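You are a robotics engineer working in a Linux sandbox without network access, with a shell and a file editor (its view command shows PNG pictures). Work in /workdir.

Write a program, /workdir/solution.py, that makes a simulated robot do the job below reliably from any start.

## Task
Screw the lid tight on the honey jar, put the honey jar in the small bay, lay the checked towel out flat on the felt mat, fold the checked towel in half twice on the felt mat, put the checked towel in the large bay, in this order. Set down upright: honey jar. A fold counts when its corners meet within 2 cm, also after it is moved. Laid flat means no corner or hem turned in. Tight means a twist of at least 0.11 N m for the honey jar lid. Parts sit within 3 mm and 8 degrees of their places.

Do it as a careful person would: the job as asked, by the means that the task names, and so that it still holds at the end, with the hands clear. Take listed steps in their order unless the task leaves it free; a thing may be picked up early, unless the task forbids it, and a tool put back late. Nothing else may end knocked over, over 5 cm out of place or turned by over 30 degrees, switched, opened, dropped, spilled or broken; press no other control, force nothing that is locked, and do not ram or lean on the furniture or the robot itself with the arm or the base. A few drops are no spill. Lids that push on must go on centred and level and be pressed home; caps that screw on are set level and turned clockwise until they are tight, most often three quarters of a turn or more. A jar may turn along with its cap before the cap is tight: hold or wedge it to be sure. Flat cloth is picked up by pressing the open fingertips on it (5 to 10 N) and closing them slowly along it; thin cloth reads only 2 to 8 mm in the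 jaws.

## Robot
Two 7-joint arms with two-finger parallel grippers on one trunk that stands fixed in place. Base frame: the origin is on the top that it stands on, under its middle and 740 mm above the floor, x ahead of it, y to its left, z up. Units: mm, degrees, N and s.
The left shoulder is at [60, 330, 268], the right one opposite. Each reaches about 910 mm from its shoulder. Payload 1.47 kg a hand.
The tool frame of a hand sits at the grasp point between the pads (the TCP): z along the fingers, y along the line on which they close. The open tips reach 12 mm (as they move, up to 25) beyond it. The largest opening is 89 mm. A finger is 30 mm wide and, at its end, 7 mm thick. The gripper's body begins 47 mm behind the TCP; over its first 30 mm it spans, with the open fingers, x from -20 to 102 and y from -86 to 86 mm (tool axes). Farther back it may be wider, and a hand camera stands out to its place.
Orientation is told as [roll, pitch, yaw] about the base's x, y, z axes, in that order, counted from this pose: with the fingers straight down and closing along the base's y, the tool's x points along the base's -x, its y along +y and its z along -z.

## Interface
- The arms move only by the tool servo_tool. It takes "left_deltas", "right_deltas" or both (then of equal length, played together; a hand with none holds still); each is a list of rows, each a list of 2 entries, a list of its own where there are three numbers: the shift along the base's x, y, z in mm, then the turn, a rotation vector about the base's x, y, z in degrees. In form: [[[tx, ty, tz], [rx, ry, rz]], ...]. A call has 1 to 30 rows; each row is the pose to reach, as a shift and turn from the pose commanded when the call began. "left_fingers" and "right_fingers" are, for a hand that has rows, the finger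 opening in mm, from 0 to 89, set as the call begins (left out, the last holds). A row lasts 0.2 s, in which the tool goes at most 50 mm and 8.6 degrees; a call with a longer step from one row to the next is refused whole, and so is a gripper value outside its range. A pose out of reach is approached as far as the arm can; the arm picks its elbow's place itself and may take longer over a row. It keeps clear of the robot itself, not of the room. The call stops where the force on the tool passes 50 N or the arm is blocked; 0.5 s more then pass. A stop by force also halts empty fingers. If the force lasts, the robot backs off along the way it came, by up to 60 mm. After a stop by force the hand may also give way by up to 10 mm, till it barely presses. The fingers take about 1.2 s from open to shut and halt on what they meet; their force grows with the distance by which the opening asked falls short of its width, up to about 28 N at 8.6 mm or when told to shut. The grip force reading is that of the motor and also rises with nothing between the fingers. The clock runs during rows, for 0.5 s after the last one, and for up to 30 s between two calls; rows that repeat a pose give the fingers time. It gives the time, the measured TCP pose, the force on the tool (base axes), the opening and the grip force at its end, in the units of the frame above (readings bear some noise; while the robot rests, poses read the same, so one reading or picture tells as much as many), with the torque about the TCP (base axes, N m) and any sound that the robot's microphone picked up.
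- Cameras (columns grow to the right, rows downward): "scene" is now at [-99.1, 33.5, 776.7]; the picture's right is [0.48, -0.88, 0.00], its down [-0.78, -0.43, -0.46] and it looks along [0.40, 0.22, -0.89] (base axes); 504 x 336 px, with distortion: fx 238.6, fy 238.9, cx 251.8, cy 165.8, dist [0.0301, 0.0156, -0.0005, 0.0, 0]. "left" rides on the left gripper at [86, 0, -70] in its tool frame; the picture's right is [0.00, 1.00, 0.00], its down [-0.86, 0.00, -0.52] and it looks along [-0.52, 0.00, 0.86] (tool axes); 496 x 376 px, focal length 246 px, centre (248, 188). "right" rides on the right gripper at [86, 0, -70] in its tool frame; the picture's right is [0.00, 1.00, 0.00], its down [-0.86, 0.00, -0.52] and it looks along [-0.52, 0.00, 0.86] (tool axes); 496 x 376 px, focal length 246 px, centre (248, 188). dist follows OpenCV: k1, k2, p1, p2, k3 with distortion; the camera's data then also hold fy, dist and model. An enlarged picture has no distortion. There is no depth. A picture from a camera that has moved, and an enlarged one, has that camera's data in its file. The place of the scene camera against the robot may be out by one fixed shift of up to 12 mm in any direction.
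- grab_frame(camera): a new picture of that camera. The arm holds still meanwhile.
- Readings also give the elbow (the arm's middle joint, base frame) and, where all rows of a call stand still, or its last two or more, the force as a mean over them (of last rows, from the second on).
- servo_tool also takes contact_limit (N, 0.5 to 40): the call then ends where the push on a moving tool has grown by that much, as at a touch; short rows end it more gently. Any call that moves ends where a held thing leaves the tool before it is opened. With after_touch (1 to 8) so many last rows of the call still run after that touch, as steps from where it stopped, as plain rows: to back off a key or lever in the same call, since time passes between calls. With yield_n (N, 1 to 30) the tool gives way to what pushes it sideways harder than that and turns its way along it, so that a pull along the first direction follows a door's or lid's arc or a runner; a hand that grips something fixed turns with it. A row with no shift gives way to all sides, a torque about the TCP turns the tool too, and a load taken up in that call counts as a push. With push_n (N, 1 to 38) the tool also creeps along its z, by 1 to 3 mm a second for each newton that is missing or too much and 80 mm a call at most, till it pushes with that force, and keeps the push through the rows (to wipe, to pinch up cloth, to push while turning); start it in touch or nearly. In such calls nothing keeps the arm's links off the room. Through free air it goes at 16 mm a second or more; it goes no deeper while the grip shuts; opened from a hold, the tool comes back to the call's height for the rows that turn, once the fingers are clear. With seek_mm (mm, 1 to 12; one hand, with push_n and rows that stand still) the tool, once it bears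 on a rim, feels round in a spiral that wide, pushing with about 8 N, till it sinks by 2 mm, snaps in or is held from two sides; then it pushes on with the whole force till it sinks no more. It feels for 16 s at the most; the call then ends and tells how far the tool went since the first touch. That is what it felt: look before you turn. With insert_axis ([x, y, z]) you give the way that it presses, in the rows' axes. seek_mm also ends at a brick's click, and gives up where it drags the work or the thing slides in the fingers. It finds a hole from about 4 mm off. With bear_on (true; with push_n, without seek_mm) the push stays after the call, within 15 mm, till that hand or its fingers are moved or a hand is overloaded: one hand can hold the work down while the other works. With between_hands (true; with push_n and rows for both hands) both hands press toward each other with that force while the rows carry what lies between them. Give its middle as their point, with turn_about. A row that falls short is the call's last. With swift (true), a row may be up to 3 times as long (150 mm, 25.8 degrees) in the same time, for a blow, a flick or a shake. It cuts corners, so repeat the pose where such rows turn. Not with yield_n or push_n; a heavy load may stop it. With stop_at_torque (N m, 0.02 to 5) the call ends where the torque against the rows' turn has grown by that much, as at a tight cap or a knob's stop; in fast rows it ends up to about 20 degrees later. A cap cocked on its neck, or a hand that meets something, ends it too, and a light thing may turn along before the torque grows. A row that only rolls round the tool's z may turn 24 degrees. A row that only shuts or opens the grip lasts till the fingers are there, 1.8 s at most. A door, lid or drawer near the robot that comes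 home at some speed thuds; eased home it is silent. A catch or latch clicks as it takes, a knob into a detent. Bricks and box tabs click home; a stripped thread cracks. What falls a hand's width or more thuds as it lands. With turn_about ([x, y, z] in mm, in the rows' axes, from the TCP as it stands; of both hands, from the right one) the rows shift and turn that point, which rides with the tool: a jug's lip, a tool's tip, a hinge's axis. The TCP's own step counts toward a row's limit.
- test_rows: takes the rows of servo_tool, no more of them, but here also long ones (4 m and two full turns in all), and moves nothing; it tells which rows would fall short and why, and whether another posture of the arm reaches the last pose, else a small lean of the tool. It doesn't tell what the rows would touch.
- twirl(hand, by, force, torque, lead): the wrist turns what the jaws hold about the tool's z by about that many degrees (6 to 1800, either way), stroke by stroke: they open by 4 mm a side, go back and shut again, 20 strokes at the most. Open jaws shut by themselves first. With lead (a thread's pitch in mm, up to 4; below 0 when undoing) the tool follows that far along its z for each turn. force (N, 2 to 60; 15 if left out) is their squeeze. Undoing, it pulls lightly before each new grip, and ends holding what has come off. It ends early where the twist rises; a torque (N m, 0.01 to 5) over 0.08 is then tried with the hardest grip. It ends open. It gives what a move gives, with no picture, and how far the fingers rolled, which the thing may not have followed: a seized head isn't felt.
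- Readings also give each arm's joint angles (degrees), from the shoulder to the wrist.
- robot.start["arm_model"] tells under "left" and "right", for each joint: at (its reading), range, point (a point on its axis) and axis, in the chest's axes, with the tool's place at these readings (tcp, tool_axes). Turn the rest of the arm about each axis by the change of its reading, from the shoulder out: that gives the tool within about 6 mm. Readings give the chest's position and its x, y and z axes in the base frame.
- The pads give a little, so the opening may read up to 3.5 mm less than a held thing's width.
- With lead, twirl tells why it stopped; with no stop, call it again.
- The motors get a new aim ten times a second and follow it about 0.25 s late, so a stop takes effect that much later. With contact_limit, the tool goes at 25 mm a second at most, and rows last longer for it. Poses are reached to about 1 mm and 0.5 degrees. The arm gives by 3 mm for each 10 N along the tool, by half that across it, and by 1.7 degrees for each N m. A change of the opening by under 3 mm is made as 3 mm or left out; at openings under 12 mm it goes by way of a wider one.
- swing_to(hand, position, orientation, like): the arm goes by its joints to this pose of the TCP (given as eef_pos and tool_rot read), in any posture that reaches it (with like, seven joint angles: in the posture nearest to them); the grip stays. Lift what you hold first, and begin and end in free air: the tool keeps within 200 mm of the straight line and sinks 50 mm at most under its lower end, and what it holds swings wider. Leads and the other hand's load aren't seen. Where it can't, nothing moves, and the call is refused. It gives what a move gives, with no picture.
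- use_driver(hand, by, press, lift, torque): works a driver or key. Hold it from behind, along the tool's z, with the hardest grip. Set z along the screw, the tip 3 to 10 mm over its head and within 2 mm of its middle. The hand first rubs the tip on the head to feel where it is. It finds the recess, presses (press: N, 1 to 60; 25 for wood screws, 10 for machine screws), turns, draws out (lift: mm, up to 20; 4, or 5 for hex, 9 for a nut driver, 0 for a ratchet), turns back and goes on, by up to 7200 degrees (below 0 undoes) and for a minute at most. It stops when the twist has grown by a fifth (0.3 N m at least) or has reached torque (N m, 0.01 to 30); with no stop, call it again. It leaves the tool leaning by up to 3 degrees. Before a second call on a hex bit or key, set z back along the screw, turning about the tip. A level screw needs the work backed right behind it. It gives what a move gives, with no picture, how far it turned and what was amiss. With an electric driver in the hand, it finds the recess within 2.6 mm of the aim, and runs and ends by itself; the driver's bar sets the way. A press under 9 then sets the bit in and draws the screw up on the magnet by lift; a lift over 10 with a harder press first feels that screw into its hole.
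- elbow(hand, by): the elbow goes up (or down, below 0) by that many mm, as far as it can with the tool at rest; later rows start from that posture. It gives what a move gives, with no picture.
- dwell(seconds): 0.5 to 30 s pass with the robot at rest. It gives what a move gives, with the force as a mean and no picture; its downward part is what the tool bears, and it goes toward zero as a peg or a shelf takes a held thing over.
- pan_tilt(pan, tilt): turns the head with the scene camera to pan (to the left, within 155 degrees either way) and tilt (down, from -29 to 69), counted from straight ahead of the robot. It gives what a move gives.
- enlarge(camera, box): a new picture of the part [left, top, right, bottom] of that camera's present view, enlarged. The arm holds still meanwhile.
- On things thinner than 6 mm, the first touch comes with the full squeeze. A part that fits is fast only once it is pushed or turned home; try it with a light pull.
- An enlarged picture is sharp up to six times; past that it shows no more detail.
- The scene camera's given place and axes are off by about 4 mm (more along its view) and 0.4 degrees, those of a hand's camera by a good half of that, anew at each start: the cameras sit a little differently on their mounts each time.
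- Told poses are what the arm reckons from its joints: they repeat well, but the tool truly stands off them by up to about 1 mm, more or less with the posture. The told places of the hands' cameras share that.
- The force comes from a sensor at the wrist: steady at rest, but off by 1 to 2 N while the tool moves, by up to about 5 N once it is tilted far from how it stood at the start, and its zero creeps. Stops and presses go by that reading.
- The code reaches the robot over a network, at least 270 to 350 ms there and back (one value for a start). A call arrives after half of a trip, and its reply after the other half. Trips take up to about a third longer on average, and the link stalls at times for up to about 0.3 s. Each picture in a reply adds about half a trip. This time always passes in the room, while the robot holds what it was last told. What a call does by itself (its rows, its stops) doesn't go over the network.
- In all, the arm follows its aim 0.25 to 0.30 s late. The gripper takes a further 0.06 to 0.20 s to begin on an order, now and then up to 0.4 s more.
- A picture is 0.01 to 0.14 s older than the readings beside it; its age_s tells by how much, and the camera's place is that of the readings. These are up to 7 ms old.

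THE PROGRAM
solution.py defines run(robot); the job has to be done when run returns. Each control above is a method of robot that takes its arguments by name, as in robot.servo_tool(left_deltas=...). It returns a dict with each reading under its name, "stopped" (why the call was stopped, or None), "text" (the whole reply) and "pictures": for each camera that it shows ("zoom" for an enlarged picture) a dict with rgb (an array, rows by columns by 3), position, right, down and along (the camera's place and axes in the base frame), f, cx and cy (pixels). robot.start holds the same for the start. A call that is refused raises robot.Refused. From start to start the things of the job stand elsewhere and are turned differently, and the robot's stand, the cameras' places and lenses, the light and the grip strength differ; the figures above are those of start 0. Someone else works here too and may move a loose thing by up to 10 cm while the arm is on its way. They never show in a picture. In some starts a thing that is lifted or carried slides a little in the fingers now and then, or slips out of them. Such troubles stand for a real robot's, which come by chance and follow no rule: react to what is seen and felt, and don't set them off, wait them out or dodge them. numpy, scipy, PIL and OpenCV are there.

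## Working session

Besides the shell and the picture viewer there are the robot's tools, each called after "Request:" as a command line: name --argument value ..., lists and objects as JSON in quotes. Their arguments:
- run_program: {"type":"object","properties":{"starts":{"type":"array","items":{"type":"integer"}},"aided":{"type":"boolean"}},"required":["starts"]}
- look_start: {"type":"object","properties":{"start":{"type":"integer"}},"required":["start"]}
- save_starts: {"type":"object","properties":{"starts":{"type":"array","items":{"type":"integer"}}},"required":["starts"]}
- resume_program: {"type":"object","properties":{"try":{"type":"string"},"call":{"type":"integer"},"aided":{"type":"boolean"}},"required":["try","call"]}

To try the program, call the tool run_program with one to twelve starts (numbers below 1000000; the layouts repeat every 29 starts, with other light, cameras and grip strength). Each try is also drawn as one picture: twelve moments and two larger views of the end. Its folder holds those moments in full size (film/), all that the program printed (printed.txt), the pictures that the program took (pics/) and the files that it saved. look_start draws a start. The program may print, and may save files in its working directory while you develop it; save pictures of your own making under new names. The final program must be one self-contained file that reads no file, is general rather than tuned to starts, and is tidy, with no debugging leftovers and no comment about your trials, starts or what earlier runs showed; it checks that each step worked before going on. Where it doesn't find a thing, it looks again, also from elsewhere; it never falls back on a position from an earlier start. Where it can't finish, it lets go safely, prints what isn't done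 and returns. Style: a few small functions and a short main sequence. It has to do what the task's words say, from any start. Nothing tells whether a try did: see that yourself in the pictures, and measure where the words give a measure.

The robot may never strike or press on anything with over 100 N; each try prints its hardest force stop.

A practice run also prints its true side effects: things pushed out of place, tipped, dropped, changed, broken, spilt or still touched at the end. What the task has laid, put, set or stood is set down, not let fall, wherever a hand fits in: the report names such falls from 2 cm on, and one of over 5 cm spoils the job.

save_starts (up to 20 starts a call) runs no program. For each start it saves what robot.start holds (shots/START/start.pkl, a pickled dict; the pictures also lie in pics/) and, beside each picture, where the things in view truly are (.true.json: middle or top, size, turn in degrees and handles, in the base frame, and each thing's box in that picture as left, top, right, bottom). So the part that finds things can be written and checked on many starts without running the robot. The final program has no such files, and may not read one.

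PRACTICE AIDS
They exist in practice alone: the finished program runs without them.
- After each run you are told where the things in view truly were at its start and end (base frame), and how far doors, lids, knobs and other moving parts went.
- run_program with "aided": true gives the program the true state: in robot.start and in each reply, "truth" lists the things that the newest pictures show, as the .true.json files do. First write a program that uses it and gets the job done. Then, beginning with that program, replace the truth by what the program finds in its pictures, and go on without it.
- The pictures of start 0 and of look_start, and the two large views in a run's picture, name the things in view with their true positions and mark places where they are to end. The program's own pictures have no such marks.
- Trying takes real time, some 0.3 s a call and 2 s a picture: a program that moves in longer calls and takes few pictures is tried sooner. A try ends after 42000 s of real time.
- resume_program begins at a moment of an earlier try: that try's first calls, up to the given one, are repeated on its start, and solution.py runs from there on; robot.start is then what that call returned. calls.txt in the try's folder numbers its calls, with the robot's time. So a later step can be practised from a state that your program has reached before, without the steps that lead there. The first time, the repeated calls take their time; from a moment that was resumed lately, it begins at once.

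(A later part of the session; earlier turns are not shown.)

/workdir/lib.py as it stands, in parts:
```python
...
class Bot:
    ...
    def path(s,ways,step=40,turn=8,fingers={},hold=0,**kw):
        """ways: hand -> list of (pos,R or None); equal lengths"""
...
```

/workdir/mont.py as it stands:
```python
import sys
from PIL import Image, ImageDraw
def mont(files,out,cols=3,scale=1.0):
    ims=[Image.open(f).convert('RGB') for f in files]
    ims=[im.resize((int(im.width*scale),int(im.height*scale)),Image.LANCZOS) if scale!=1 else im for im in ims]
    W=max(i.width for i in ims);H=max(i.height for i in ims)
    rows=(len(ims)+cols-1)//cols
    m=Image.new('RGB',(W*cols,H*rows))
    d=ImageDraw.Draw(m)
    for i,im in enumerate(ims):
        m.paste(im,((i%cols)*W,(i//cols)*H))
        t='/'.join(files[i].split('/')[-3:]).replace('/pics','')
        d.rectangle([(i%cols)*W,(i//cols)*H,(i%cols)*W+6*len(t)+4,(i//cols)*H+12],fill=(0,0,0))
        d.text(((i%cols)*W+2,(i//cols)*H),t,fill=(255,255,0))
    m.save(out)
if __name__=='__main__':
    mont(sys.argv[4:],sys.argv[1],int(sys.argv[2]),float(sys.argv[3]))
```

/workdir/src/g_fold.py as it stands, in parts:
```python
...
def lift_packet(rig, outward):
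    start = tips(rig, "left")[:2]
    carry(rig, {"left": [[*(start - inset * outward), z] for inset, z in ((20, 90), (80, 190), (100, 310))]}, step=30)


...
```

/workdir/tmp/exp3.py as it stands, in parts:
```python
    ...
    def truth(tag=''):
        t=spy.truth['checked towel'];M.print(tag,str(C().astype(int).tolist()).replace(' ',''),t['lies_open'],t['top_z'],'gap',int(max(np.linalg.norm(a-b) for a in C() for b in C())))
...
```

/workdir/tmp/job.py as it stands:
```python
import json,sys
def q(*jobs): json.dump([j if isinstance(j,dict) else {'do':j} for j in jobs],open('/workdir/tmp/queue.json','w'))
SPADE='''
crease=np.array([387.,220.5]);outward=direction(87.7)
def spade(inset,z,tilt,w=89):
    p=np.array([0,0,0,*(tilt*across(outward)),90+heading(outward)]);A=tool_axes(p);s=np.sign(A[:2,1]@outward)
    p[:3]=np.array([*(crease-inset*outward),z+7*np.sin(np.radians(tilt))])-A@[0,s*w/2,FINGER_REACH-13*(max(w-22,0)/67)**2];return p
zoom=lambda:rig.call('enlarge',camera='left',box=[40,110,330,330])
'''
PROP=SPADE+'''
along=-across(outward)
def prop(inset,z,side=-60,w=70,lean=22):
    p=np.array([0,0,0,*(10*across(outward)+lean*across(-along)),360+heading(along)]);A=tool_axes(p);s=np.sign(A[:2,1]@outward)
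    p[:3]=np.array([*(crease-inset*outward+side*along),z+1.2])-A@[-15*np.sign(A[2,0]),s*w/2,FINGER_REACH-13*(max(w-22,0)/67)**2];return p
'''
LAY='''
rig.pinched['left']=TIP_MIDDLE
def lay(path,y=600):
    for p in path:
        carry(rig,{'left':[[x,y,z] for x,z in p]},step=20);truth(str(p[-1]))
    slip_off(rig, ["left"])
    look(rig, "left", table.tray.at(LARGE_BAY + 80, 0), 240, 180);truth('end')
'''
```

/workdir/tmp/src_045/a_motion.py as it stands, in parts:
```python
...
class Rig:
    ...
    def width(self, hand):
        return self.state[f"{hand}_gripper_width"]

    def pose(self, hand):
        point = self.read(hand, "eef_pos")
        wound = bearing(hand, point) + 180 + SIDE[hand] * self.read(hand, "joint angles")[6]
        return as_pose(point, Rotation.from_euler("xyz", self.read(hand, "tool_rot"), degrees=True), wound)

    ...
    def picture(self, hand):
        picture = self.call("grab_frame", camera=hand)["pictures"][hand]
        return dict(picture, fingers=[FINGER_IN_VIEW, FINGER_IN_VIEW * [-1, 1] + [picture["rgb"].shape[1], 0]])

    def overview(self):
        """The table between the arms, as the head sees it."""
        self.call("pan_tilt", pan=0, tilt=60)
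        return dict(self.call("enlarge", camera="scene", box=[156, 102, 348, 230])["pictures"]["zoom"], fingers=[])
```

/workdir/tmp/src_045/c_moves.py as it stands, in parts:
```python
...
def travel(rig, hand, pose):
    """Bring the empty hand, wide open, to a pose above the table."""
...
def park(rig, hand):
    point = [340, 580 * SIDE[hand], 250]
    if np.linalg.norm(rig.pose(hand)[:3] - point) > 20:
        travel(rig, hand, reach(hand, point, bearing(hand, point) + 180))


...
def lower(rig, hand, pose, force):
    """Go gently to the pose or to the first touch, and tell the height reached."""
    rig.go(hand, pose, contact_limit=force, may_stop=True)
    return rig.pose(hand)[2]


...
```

View /workdir/tmp/m.png

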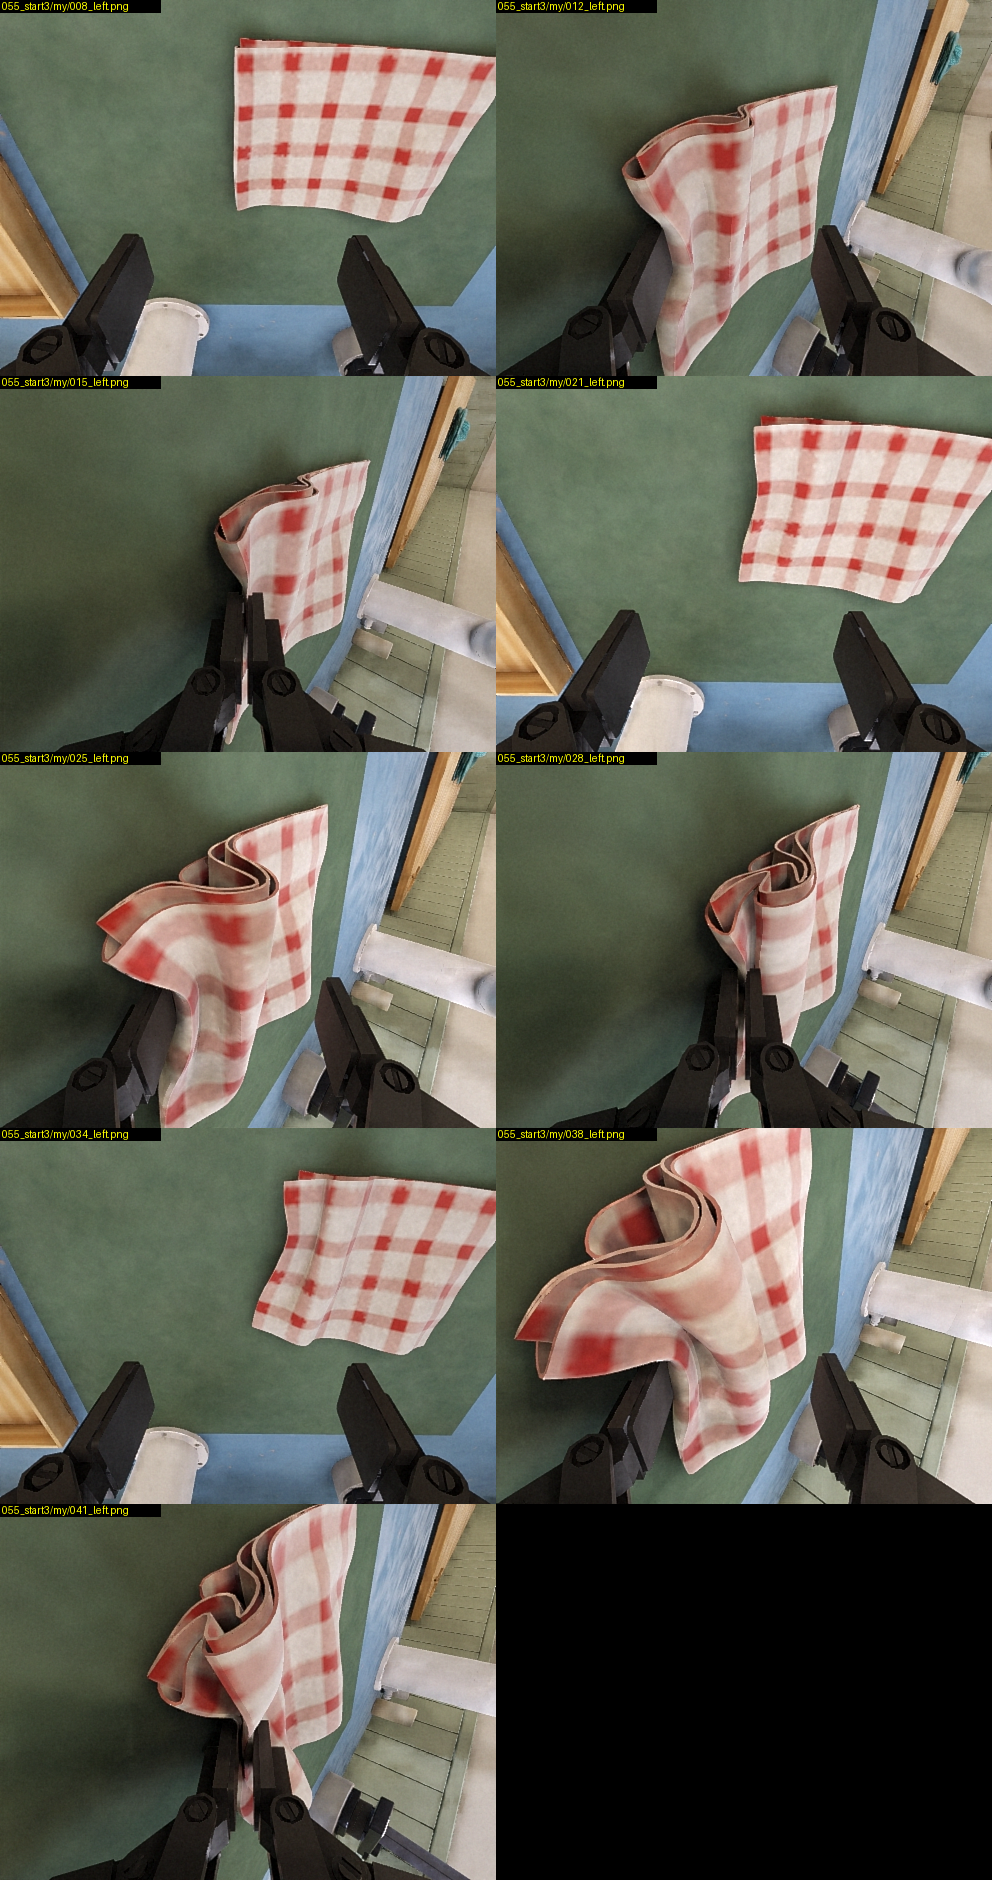

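```bash
cd /workdir && python - <<'E'
import sys;sys.path.insert(0,'/workdir/tmp')
from job import *
q(PROP+'''
P=lambda i,z:prop(i,z,-37,80,6);S=lambda *a:spade(*a)+[36,0,0,0,0,0]
rig.go('left',S(-60,110,48,70),fingers=70)
travel(rig,'right',P(-12,3)+[-30,-60,110,0,0,0])
rig.go('right',P(-12,25),fingers=80)
fl=3+lower(rig,'right',P(-12,-1),2)-P(-12,3)[2];print('floor',fl)
rig.go('right',P(14,fl+.5),step=6)
rig.go('right',P(25,20),P(40,35),P(54,45),step=8);rig.picture('right')
rig.go('left',S(-30,12,48,70));rig.picture('left');truth()
rig.go('left',S(0,5,48,70),S(34,5,48,70),step=10);rig.picture('left');truth()
rig.go('right',P(36,36),P(18,24),P(-15,22),step=8);rig.picture('left');truth()
rig.go('left',S(34,10,48,30),fingers=30,step=6,rest=1)
rig.go('left',S(34,11,48,4),fingers=0,step=6,rest=3);rig.picture('left');truth('closed');print(rig.width('left'))
rig.go('right',rig.pose('right')+[-30,0,50,0,0,0],rig.pose('right')+[-40,-250,130,0,0,0]);park(rig,'right')
rig.pinched['left']=TIP_MIDDLE;lift_packet(rig,outward);rig.overview();truth('hang')
''')
E
```

```text
(no output)
```

Request:
resume_program --try "043_start3" --call 202 --aided true

```text
start 3: the program ran to its end; ended at 458 s after 23 calls; force stops 0; side effects: gift towel is still touched; picture: runs/056_start3/film.png
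truly, at the start (base frame, mm): honey jar middle [442.0, -174.0, 31.0], turned -157.0 degrees; honey jar lid middle [188.0, -174.0, 6.0], turned -61.0 degrees; small bay top [477.0, 585.0, 6.0], turned 90.0 degrees; checked towel middle [339.0, 221.0, 26.0], its own corners [[237.0, 115.0, 5.0], [281.0, 251.0, 4.0], [437.0, 284.0, 4.0], [399.0, 149.0, 22.0]], 25% lying open; felt mat top [315.0, 160.0, 3.0], turned 90.0 degrees; large bay top [280.0, 585.0, 6.0], turned 90.0 degrees; gift tray middle [325.0, 585.0, 20.0], turned -90.0 degrees
truly, at the end (base frame, mm): honey jar middle [479.0, 583.0, 37.0], turned -129.0 degrees; honey jar lid middle [479.0, 583.0, 64.0], turned 54.0 degrees; small bay top [477.0, 585.0, 6.0], turned 90.0 degrees; checked towel middle [413.0, 68.0, 195.0], its own corners [[503.0, 44.0, 115.0], [450.0, 70.0, 112.0], [499.0, 41.0, 95.0], [506.0, 46.0, 99.0]], 6% lying open; felt mat top [315.0, 160.0, 3.0], turned 90.0 degrees; large bay top [280.0, 585.0, 6.0], turned 90.0 degrees
00:25:33

floor 2.853492335085665
 [[445,0,4],[454,-8,7],[453,-14,5],[447,-12,4]] 0.26 29.0 gap 16
 [[445,-1,4],[452,-12,7],[451,-17,5],[445,-15,4]] 0.24 33.0 gap 17
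 [[445,-1,4],[452,-12,7],[451,-17,5],[445,-15,4]] 0.25 29.0 gap 17
closed [[445,-1,4],[452,-12,7],[451,-17,5],[445,-15,4]] 0.24 34.0 gap 17
2.8
hang [[505,49,115],[451,71,112],[500,44,95],[507,49,99]] 0.06 330.0 gap 61
00:31:13
```

```bash
cd /workdir && python mont.py tmp/m.png 3 0.9 runs/056_start3/my/*.png; grep '!' runs/056_start3/log.txt
```

```text
      ! right hand out of reach, approached as far as the arm can: row 2 (row 2: the arm would meet the other arm; short by 28.0 mm and 0.0 degrees)
      ! right hand out of reach, approached as far as the arm can: row 1 (row 1: the arm would meet the other arm; short by 34.0 mm and 0.0 degrees)
```

View /workdir/tmp/m.png

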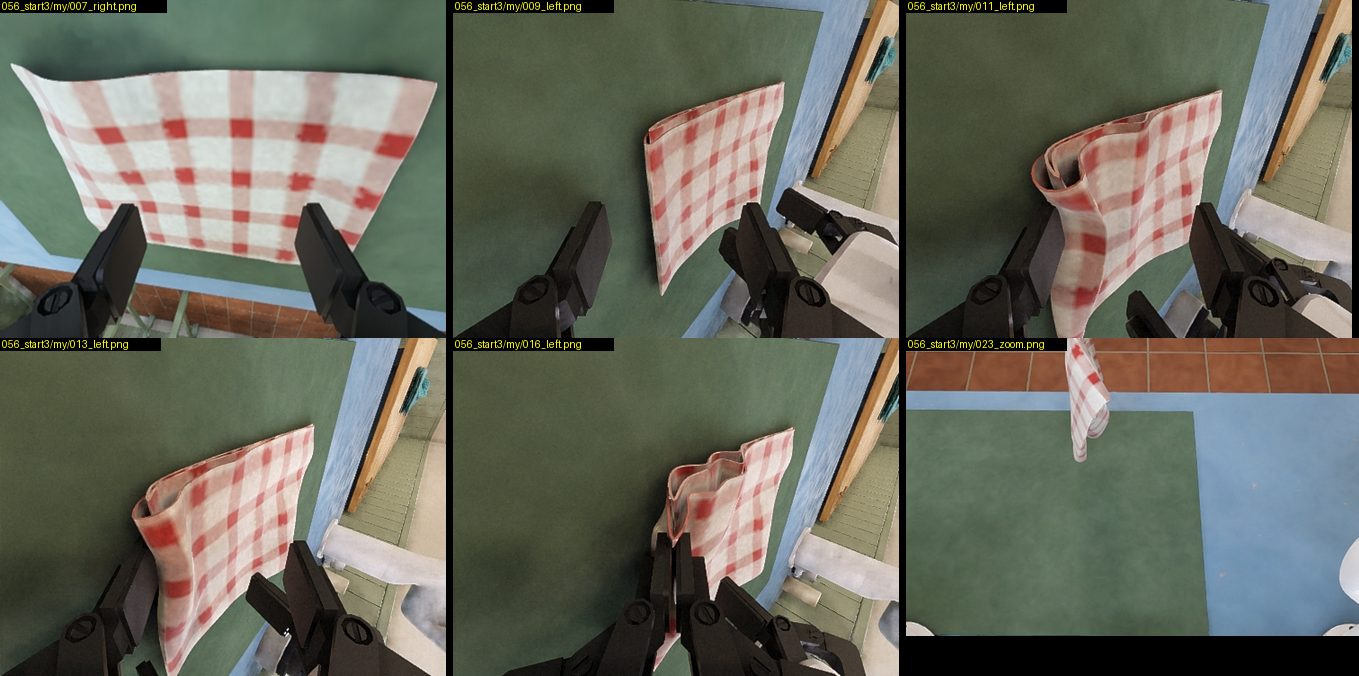

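```bash
cd /workdir; ls; wc -l src/*.py; cat solution.py; ls runs | tail -20
```

```text
__pycache__
built.py
dev.py
kin.py
lib.py
mont.py
pics
runs
shots
solution.py
src
start0
tmp
vis.py
  227 src/a_motion.py
  231 src/b_vision.py
   62 src/c_moves.py
  203 src/d_jar.py
  166 src/e_cloth.py
  125 src/f_towel.py
  154 src/g_fold.py
   40 src/h_main.py
 1208 total
import sys,os,traceback,time;sys.path.insert(0,'/workdir');sys.path.insert(0,'/workdir/tmp')
import dev, numpy as np
def run(robot):
    M=dev.load();spy=dev.Spy(robot);rig=M.Rig(spy)
    M.print=lambda *a:(print(*a),spy.log('>>>',*a))
    print(time.strftime('%T'))
    import exp3
    try:exp3.go(M,rig,spy)
    except M.Trouble as t:M.print('TROUBLE',t,[f.name for f in traceback.extract_tb(t.__traceback__)][1:])
    print(time.strftime('%T'))
037_start3
038_start3
039_start3
040_start3
041_start3
042_start3
043_start3
044_start3
045_start3
046_start3
047_start3
048_start3
049_start3
050_start3
051_start3
052_start3
053_start3
054_start3
055_start3
056_start3
```

```bash
cd /workdir; cat src/a_motion.py src/c_moves.py
```

```text
"""Close the honey jar, stow it, then spread, fold and stow the checked towel."""
import cv2
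import numpy as np
from scipy.spatial.transform import Rotation

HANDS = ("left", "right")
OTHER = {"left": "right", "right": "left"}
SIDE = {"left": 1, "right": -1}
SHOULDER = {hand: np.array([60.0, 330.0 * SIDE[hand], 268.0]) for hand in HANDS}
UPPER_ARM, FOREARM, WRIST_OFFSET, HAND_LENGTH = 297.6, 351.0, 76.0, 247.0
FINGER_REACH, FINGER_HALF_WIDTH = 24.5, 15.0
FINGERS_DOWN = np.diag([-1.0, 1.0, -1.0])
AHEAD, LEFTWARD = np.eye(2)
OPEN = 89
PEDESTALS = [(SHOULDER[hand][:2], 67, 0, 340) for hand in HANDS] + [(np.array([15.0, 0.0]), 85, 0, 340)]
FINGER_IN_VIEW = np.array([[0, 376], [0, 325], [55, 305], [118, 216], [158, 216], [170, 275], [145, 376]])

LID_WIDTH, LID_HEIGHT, LID_ON_JAR, JAR_HEIGHT, HONEY_LEVEL = 49.0, 12.0, 65.5, 62.0, 56.0
TOWEL_SIZE = (325.0, 452.0)
LAYER = 1.5
MAT_SIZE, MAT_TOP = (410.0, 550.0), 3.0
TRAY_SIZE, TRAY_HEIGHT, TRAY_FLOOR = (400.0, 244.0), 40.0, 6.0
TRAY_DIVIDER, SMALL_BAY, LARGE_BAY = 107.0, 152.0, -45.0


class Trouble(Exception):
    """A step did not work."""


# ---------------------------------------------------------------- poses
# A pose is [x, y, z, tilt about x, tilt about y, yaw]: the hand points down,
# turns by the yaw, and is then tilted by that rotation vector.

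def unit(v):
    return np.asarray(v, float) / max(np.linalg.norm(v), 1e-9)


def heading(v):
    return np.degrees(np.arctan2(v[1], v[0]))


def direction(angle):
    return np.array([np.cos(np.radians(angle)), np.sin(np.radians(angle))])


def bearing(hand, point):
    return heading(np.asarray(point[:2]) - SHOULDER[hand][:2])


def radius(hand, point):
    return np.linalg.norm(np.asarray(point[:2]) - SHOULDER[hand][:2])


def rotation(pose):
    tilt = Rotation.from_rotvec([pose[3], pose[4], 0], degrees=True)
    return tilt * Rotation.from_euler("z", pose[5], degrees=True)


def tool_axes(pose):
    return rotation(pose).as_matrix() @ FINGERS_DOWN


def as_pose(point, turn, about):
    """The pose for this rotation, with the yaw counted nearest to `about`."""
    up = turn.apply([0, 0, 1])
    tilt = Rotation.from_rotvec(unit(np.cross([0, 0, 1], up)) * np.arccos(np.clip(up[2], -1, 1)))
    yaw = heading((tilt.inv() * turn).apply([1, 0, 0]))
    return np.array([*point, *tilt.as_rotvec(degrees=True)[:2], about + (yaw - about + 180) % 360 - 180])


def swivel(pose, pivot, target, turn=(0, 0, 0)):
    """The pose turned about the pivot by a rotation vector, and shifted so that the pivot comes to the target."""
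    spin = Rotation.from_rotvec(turn, degrees=True)
    return as_pose(target + spin.apply(pose[:3] - pivot), spin * rotation(pose), pose[5] + turn[2])


def placed(pose, xy=None, z=None):
    """The pose moved to another place or height, turned as before."""
    pose = np.array(pose, float)
    if xy is not None:
        pose[:2] = xy[:2]
    if z is not None:
        pose[2] = z
    return pose


def across(v):
    return np.array([-v[1], v[0]])


def yaw_along(line, about):
    """The yaw nearest to `about` at which the fingers close across the line."""
    return about + (heading(line) - about + 90) % 180 - 90


def reach(hand, point, yaw, axis=None, lean=0):
    """A pose at the point, tilted about the axis no further from `lean` than the arm needs.

    The wrist must be neither too near the shoulder nor too far from it, and the
    elbow must stay ahead of the wall behind the robot.
    """
    out = np.append(direction(bearing(hand, point)), 0)
    axis = np.array([out[1], -out[0], 0]) if axis is None else np.append(axis[:2], 0)
    angles = np.arange(-60.0, 61.0)
    along = Rotation.from_rotvec(np.outer(angles, axis), degrees=True).apply([0, 0, -1])
    offset = out - (along @ out)[:, None] * along
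    offset /= np.linalg.norm(offset, axis=1, keepdims=True)
    wrist = np.asarray(point) - HAND_LENGTH * along - WRIST_OFFSET * offset - SHOULDER[hand]
    span, level = np.linalg.norm(wrist, axis=1), np.hypot(wrist[:, 0], wrist[:, 1])
    bend = np.arccos(np.clip((UPPER_ARM**2 + span**2 - FOREARM**2) / (2 * UPPER_ARM * span), -1, 1))
    rise = np.arctan2(wrist[:, 2], level) + bend
    elbow_x = SHOULDER[hand][0] + UPPER_ARM * np.cos(rise) * wrist[:, 0] / np.maximum(level, 1)
    strain = np.maximum(0, 165 - span) + np.maximum(0, span - 620) + np.maximum(0, -55 - elbow_x)
    strain += np.maximum(0, 100 - wrist @ out)
    angle = angles[np.argmin(strain + 0.05 * np.abs(angles - lean))]
    return np.array([*point, *(angle * axis[:2]), yaw], float)


def touching_point(pose):
    """Where on the finger ends, in the tool's axes, a hand in this pose bears on the table."""
    slant = np.clip(tool_axes(pose)[2, 0] / 0.3, -1, 1)
    return np.array([-0.6 * FINGER_HALF_WIDTH * slant, 0, FINGER_REACH])


def tip_offset(pose, point=None):
    """From the TCP to that point of the finger ends, taken at their lowest height."""
    axes = tool_axes(pose)
    offset = axes @ (touching_point(pose) if point is None else point)
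    offset[2] = FINGER_REACH * axes[2, 2] - FINGER_HALF_WIDTH * abs(axes[2, 0])
    return offset


def tips_at(pose, xy, z, point=None):
    """The pose shifted so that the finger ends come to this place and height."""
    return np.append(np.append(xy, z) - tip_offset(pose, point), pose[3:])


def leaning(xy, toward, lean, yaw, z=MAT_TOP + LAYER):
    """The pose with the wrist leaning that way, in which the lower corners of the finger ends come to this place."""
    pose = np.array([0, 0, 0, *(lean * across(toward)), yaw], float)
    return tips_at(pose, xy, z, [-FINGER_HALF_WIDTH * np.sign(tool_axes(pose)[2, 0]), 0, FINGER_REACH])


# ---------------------------------------------------------------- the robot

class Rig:
    """The robot with its latest readings, moved by absolute poses."""

    def __init__(self, robot):
        self.robot = robot
        self.state = dict(robot.start)
        self.taken = {}  # hand: the pose in which it took the jar or the lid
        self.pinched = {}  # hand: the point of its finger ends that holds the towel

    def call(self, name, **args):
        try:
            reply = getattr(self.robot, name)(**args)
        except self.robot.Refused as refusal:
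            raise Trouble(f"{name} was refused: {refusal}")
        self.state.update(reply)
        return reply

    def read(self, hand, name):
        return np.array(self.state[f"{hand}_{name}"], float)

    def width(self, hand):
        return self.state[f"{hand}_gripper_width"]

    def pose(self, hand):
        point = self.read(hand, "eef_pos")
        wound = bearing(hand, point) + 180 + SIDE[hand] * self.read(hand, "joint angles")[6]
        return as_pose(point, Rotation.from_euler("xyz", self.read(hand, "tool_rot"), degrees=True), wound)

    def move(self, ways, fingers=None, step=45, turn=8, rest=0, may_stop=False, **options):
        """Take each hand through its list of poses, in step with the other."""
        rows = {hand: [self.pose(hand)] for hand in ways}
        for goals in zip(*ways.values()):
            gaps = [goal - rows[hand][-1] for hand, goal in zip(ways, goals)]
            count = max(max(np.linalg.norm(g[:3]) / step, np.linalg.norm(g[3:]) / turn) for g in gaps)
            for hand, goal in zip(ways, goals):
                rows[hand] += list(np.linspace(rows[hand][-1], goal, int(count) + 2)[1:])
        for hand in ways:
            rows[hand] += rows[hand][-1:] * rest
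        for first in range(0, len(next(iter(rows.values()))) - 1, 30):
            args = {f"{hand}_fingers": width for hand, width in (fingers or {}).items()}
            for hand in ways:
                base, *poses = rows[hand][first:first + 31]
                args[f"{hand}_deltas"] = [self.row(base, pose) for pose in poses]
            stopped = self.call("servo_tool", **args, **options)["stopped"]
            if stopped and not may_stop:
                raise Trouble(stopped)
            if stopped:
                return stopped
        return None

    @staticmethod
    def row(base, pose):
        turn = (rotation(pose) * rotation(base).inv()).as_rotvec(degrees=True)
        return [(pose[:3] - base[:3]).tolist(), turn.tolist()]

    def go(self, hand, *poses, fingers=None, **options):
        return self.move({hand: poses}, None if fingers is None else {hand: fingers}, **options)

    def grip(self, hands, width, rows=1, **options):
        """Set the opening with the hands at rest."""
        for hand in hands:
            options[f"{hand}_deltas"] = [[[0, 0, 0], [0, 0, 0]]] * rows
            options[f"{hand}_fingers"] = width
        self.call("servo_tool", **options)

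    def swing(self, hand, pose, like=None):
        """Go to the pose by the joints, ending with the elbow up unless told otherwise."""
        angle = bearing(hand, pose)
        like = like or [-SIDE[hand] * angle, 0, 0, 130, 0, 60, SIDE[hand] * (pose[5] - angle - 180)]
        reply = self.call("swing_to", hand=hand, position=pose[:3].tolist(), like=[float(a) for a in like],
                          orientation=rotation(pose).as_euler("xyz", degrees=True).tolist())
        if reply["stopped"]:
            raise Trouble(reply["stopped"])

    def picture(self, hand):
        picture = self.call("grab_frame", camera=hand)["pictures"][hand]
        return dict(picture, fingers=[FINGER_IN_VIEW, FINGER_IN_VIEW * [-1, 1] + [picture["rgb"].shape[1], 0]])

    def overview(self):
        """The table between the arms, as the head sees it."""
        self.call("pan_tilt", pan=0, tilt=60)
        return dict(self.call("enlarge", camera="scene", box=[156, 102, 348, 230])["pictures"]["zoom"], fingers=[])
# ---------------------------------------------------------------- getting about

CLEAR_HEIGHT = 140


def withdraw(rig, hand):
    """Draw the hand back along its fingers until it is above the things on the table."""
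    pose = rig.pose(hand)
    back = -tool_axes(pose)[:, 2]
    if pose[2] < CLEAR_HEIGHT - 10:
        rig.go(hand, pose + np.append(back * (CLEAR_HEIGHT - pose[2]) / max(back[2], 0.7), [0, 0, 0]))


def travel(rig, hand, pose):
    """Bring the empty hand, wide open, to a pose above the table."""
    withdraw(rig, hand)
    gap = pose - rig.pose(hand)
    if np.linalg.norm(gap[:3]) < 200 and np.linalg.norm(gap[3:]) < 50:
        rig.go(hand, pose, fingers=OPEN)
        return
    rig.swing(hand, pose)
    if rig.width(hand) < OPEN - 2:
        rig.grip([hand], OPEN)


def park(rig, hand):
    point = [340, 580 * SIDE[hand], 250]
    if np.linalg.norm(rig.pose(hand)[:3] - point) > 20:
        travel(rig, hand, reach(hand, point, bearing(hand, point) + 180))


def look(rig, hand, xy, z, yaw=None):
    travel(rig, hand, reach(hand, [*xy[:2], z], bearing(hand, xy) + 180 if yaw is None else yaw))
    return rig.picture(hand)


def search(rig, hand, name, finder, viewpoints):
    """Look from one viewpoint after another until the finder sees the thing."""
    for x, y, z, yaw in viewpoints:
        found = finder(look(rig, hand, (x, y), z, yaw))
        if found is not None:
            return found
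    raise Trouble(f"the {name} was not found")


def lower(rig, hand, pose, force):
    """Go gently to the pose or to the first touch, and tell the height reached."""
    rig.go(hand, pose, contact_limit=force, may_stop=True)
    return rig.pose(hand)[2]


def survey(rig):
    """Find the mat and the tray."""
    park(rig, "right")
    mat = search(rig, "left", "felt mat", find_mat,
                 [(440, 160, 430, 180), (400, 60, 430, 180), (460, 260, 430, 180), (330, 0, 430, 130)])
    return Table(mat, locate_tray(rig, mat.at(10, 425)))


def locate_tray(rig, near):
    shifts = [(120, 0, 400, 180), (160, -60, 430, 180), (60, 60, 400, 230), (100, -150, 430, 150)]
    return search(rig, "left", "tray", find_tray, np.add(shifts, [*near, 0, 0]))
```

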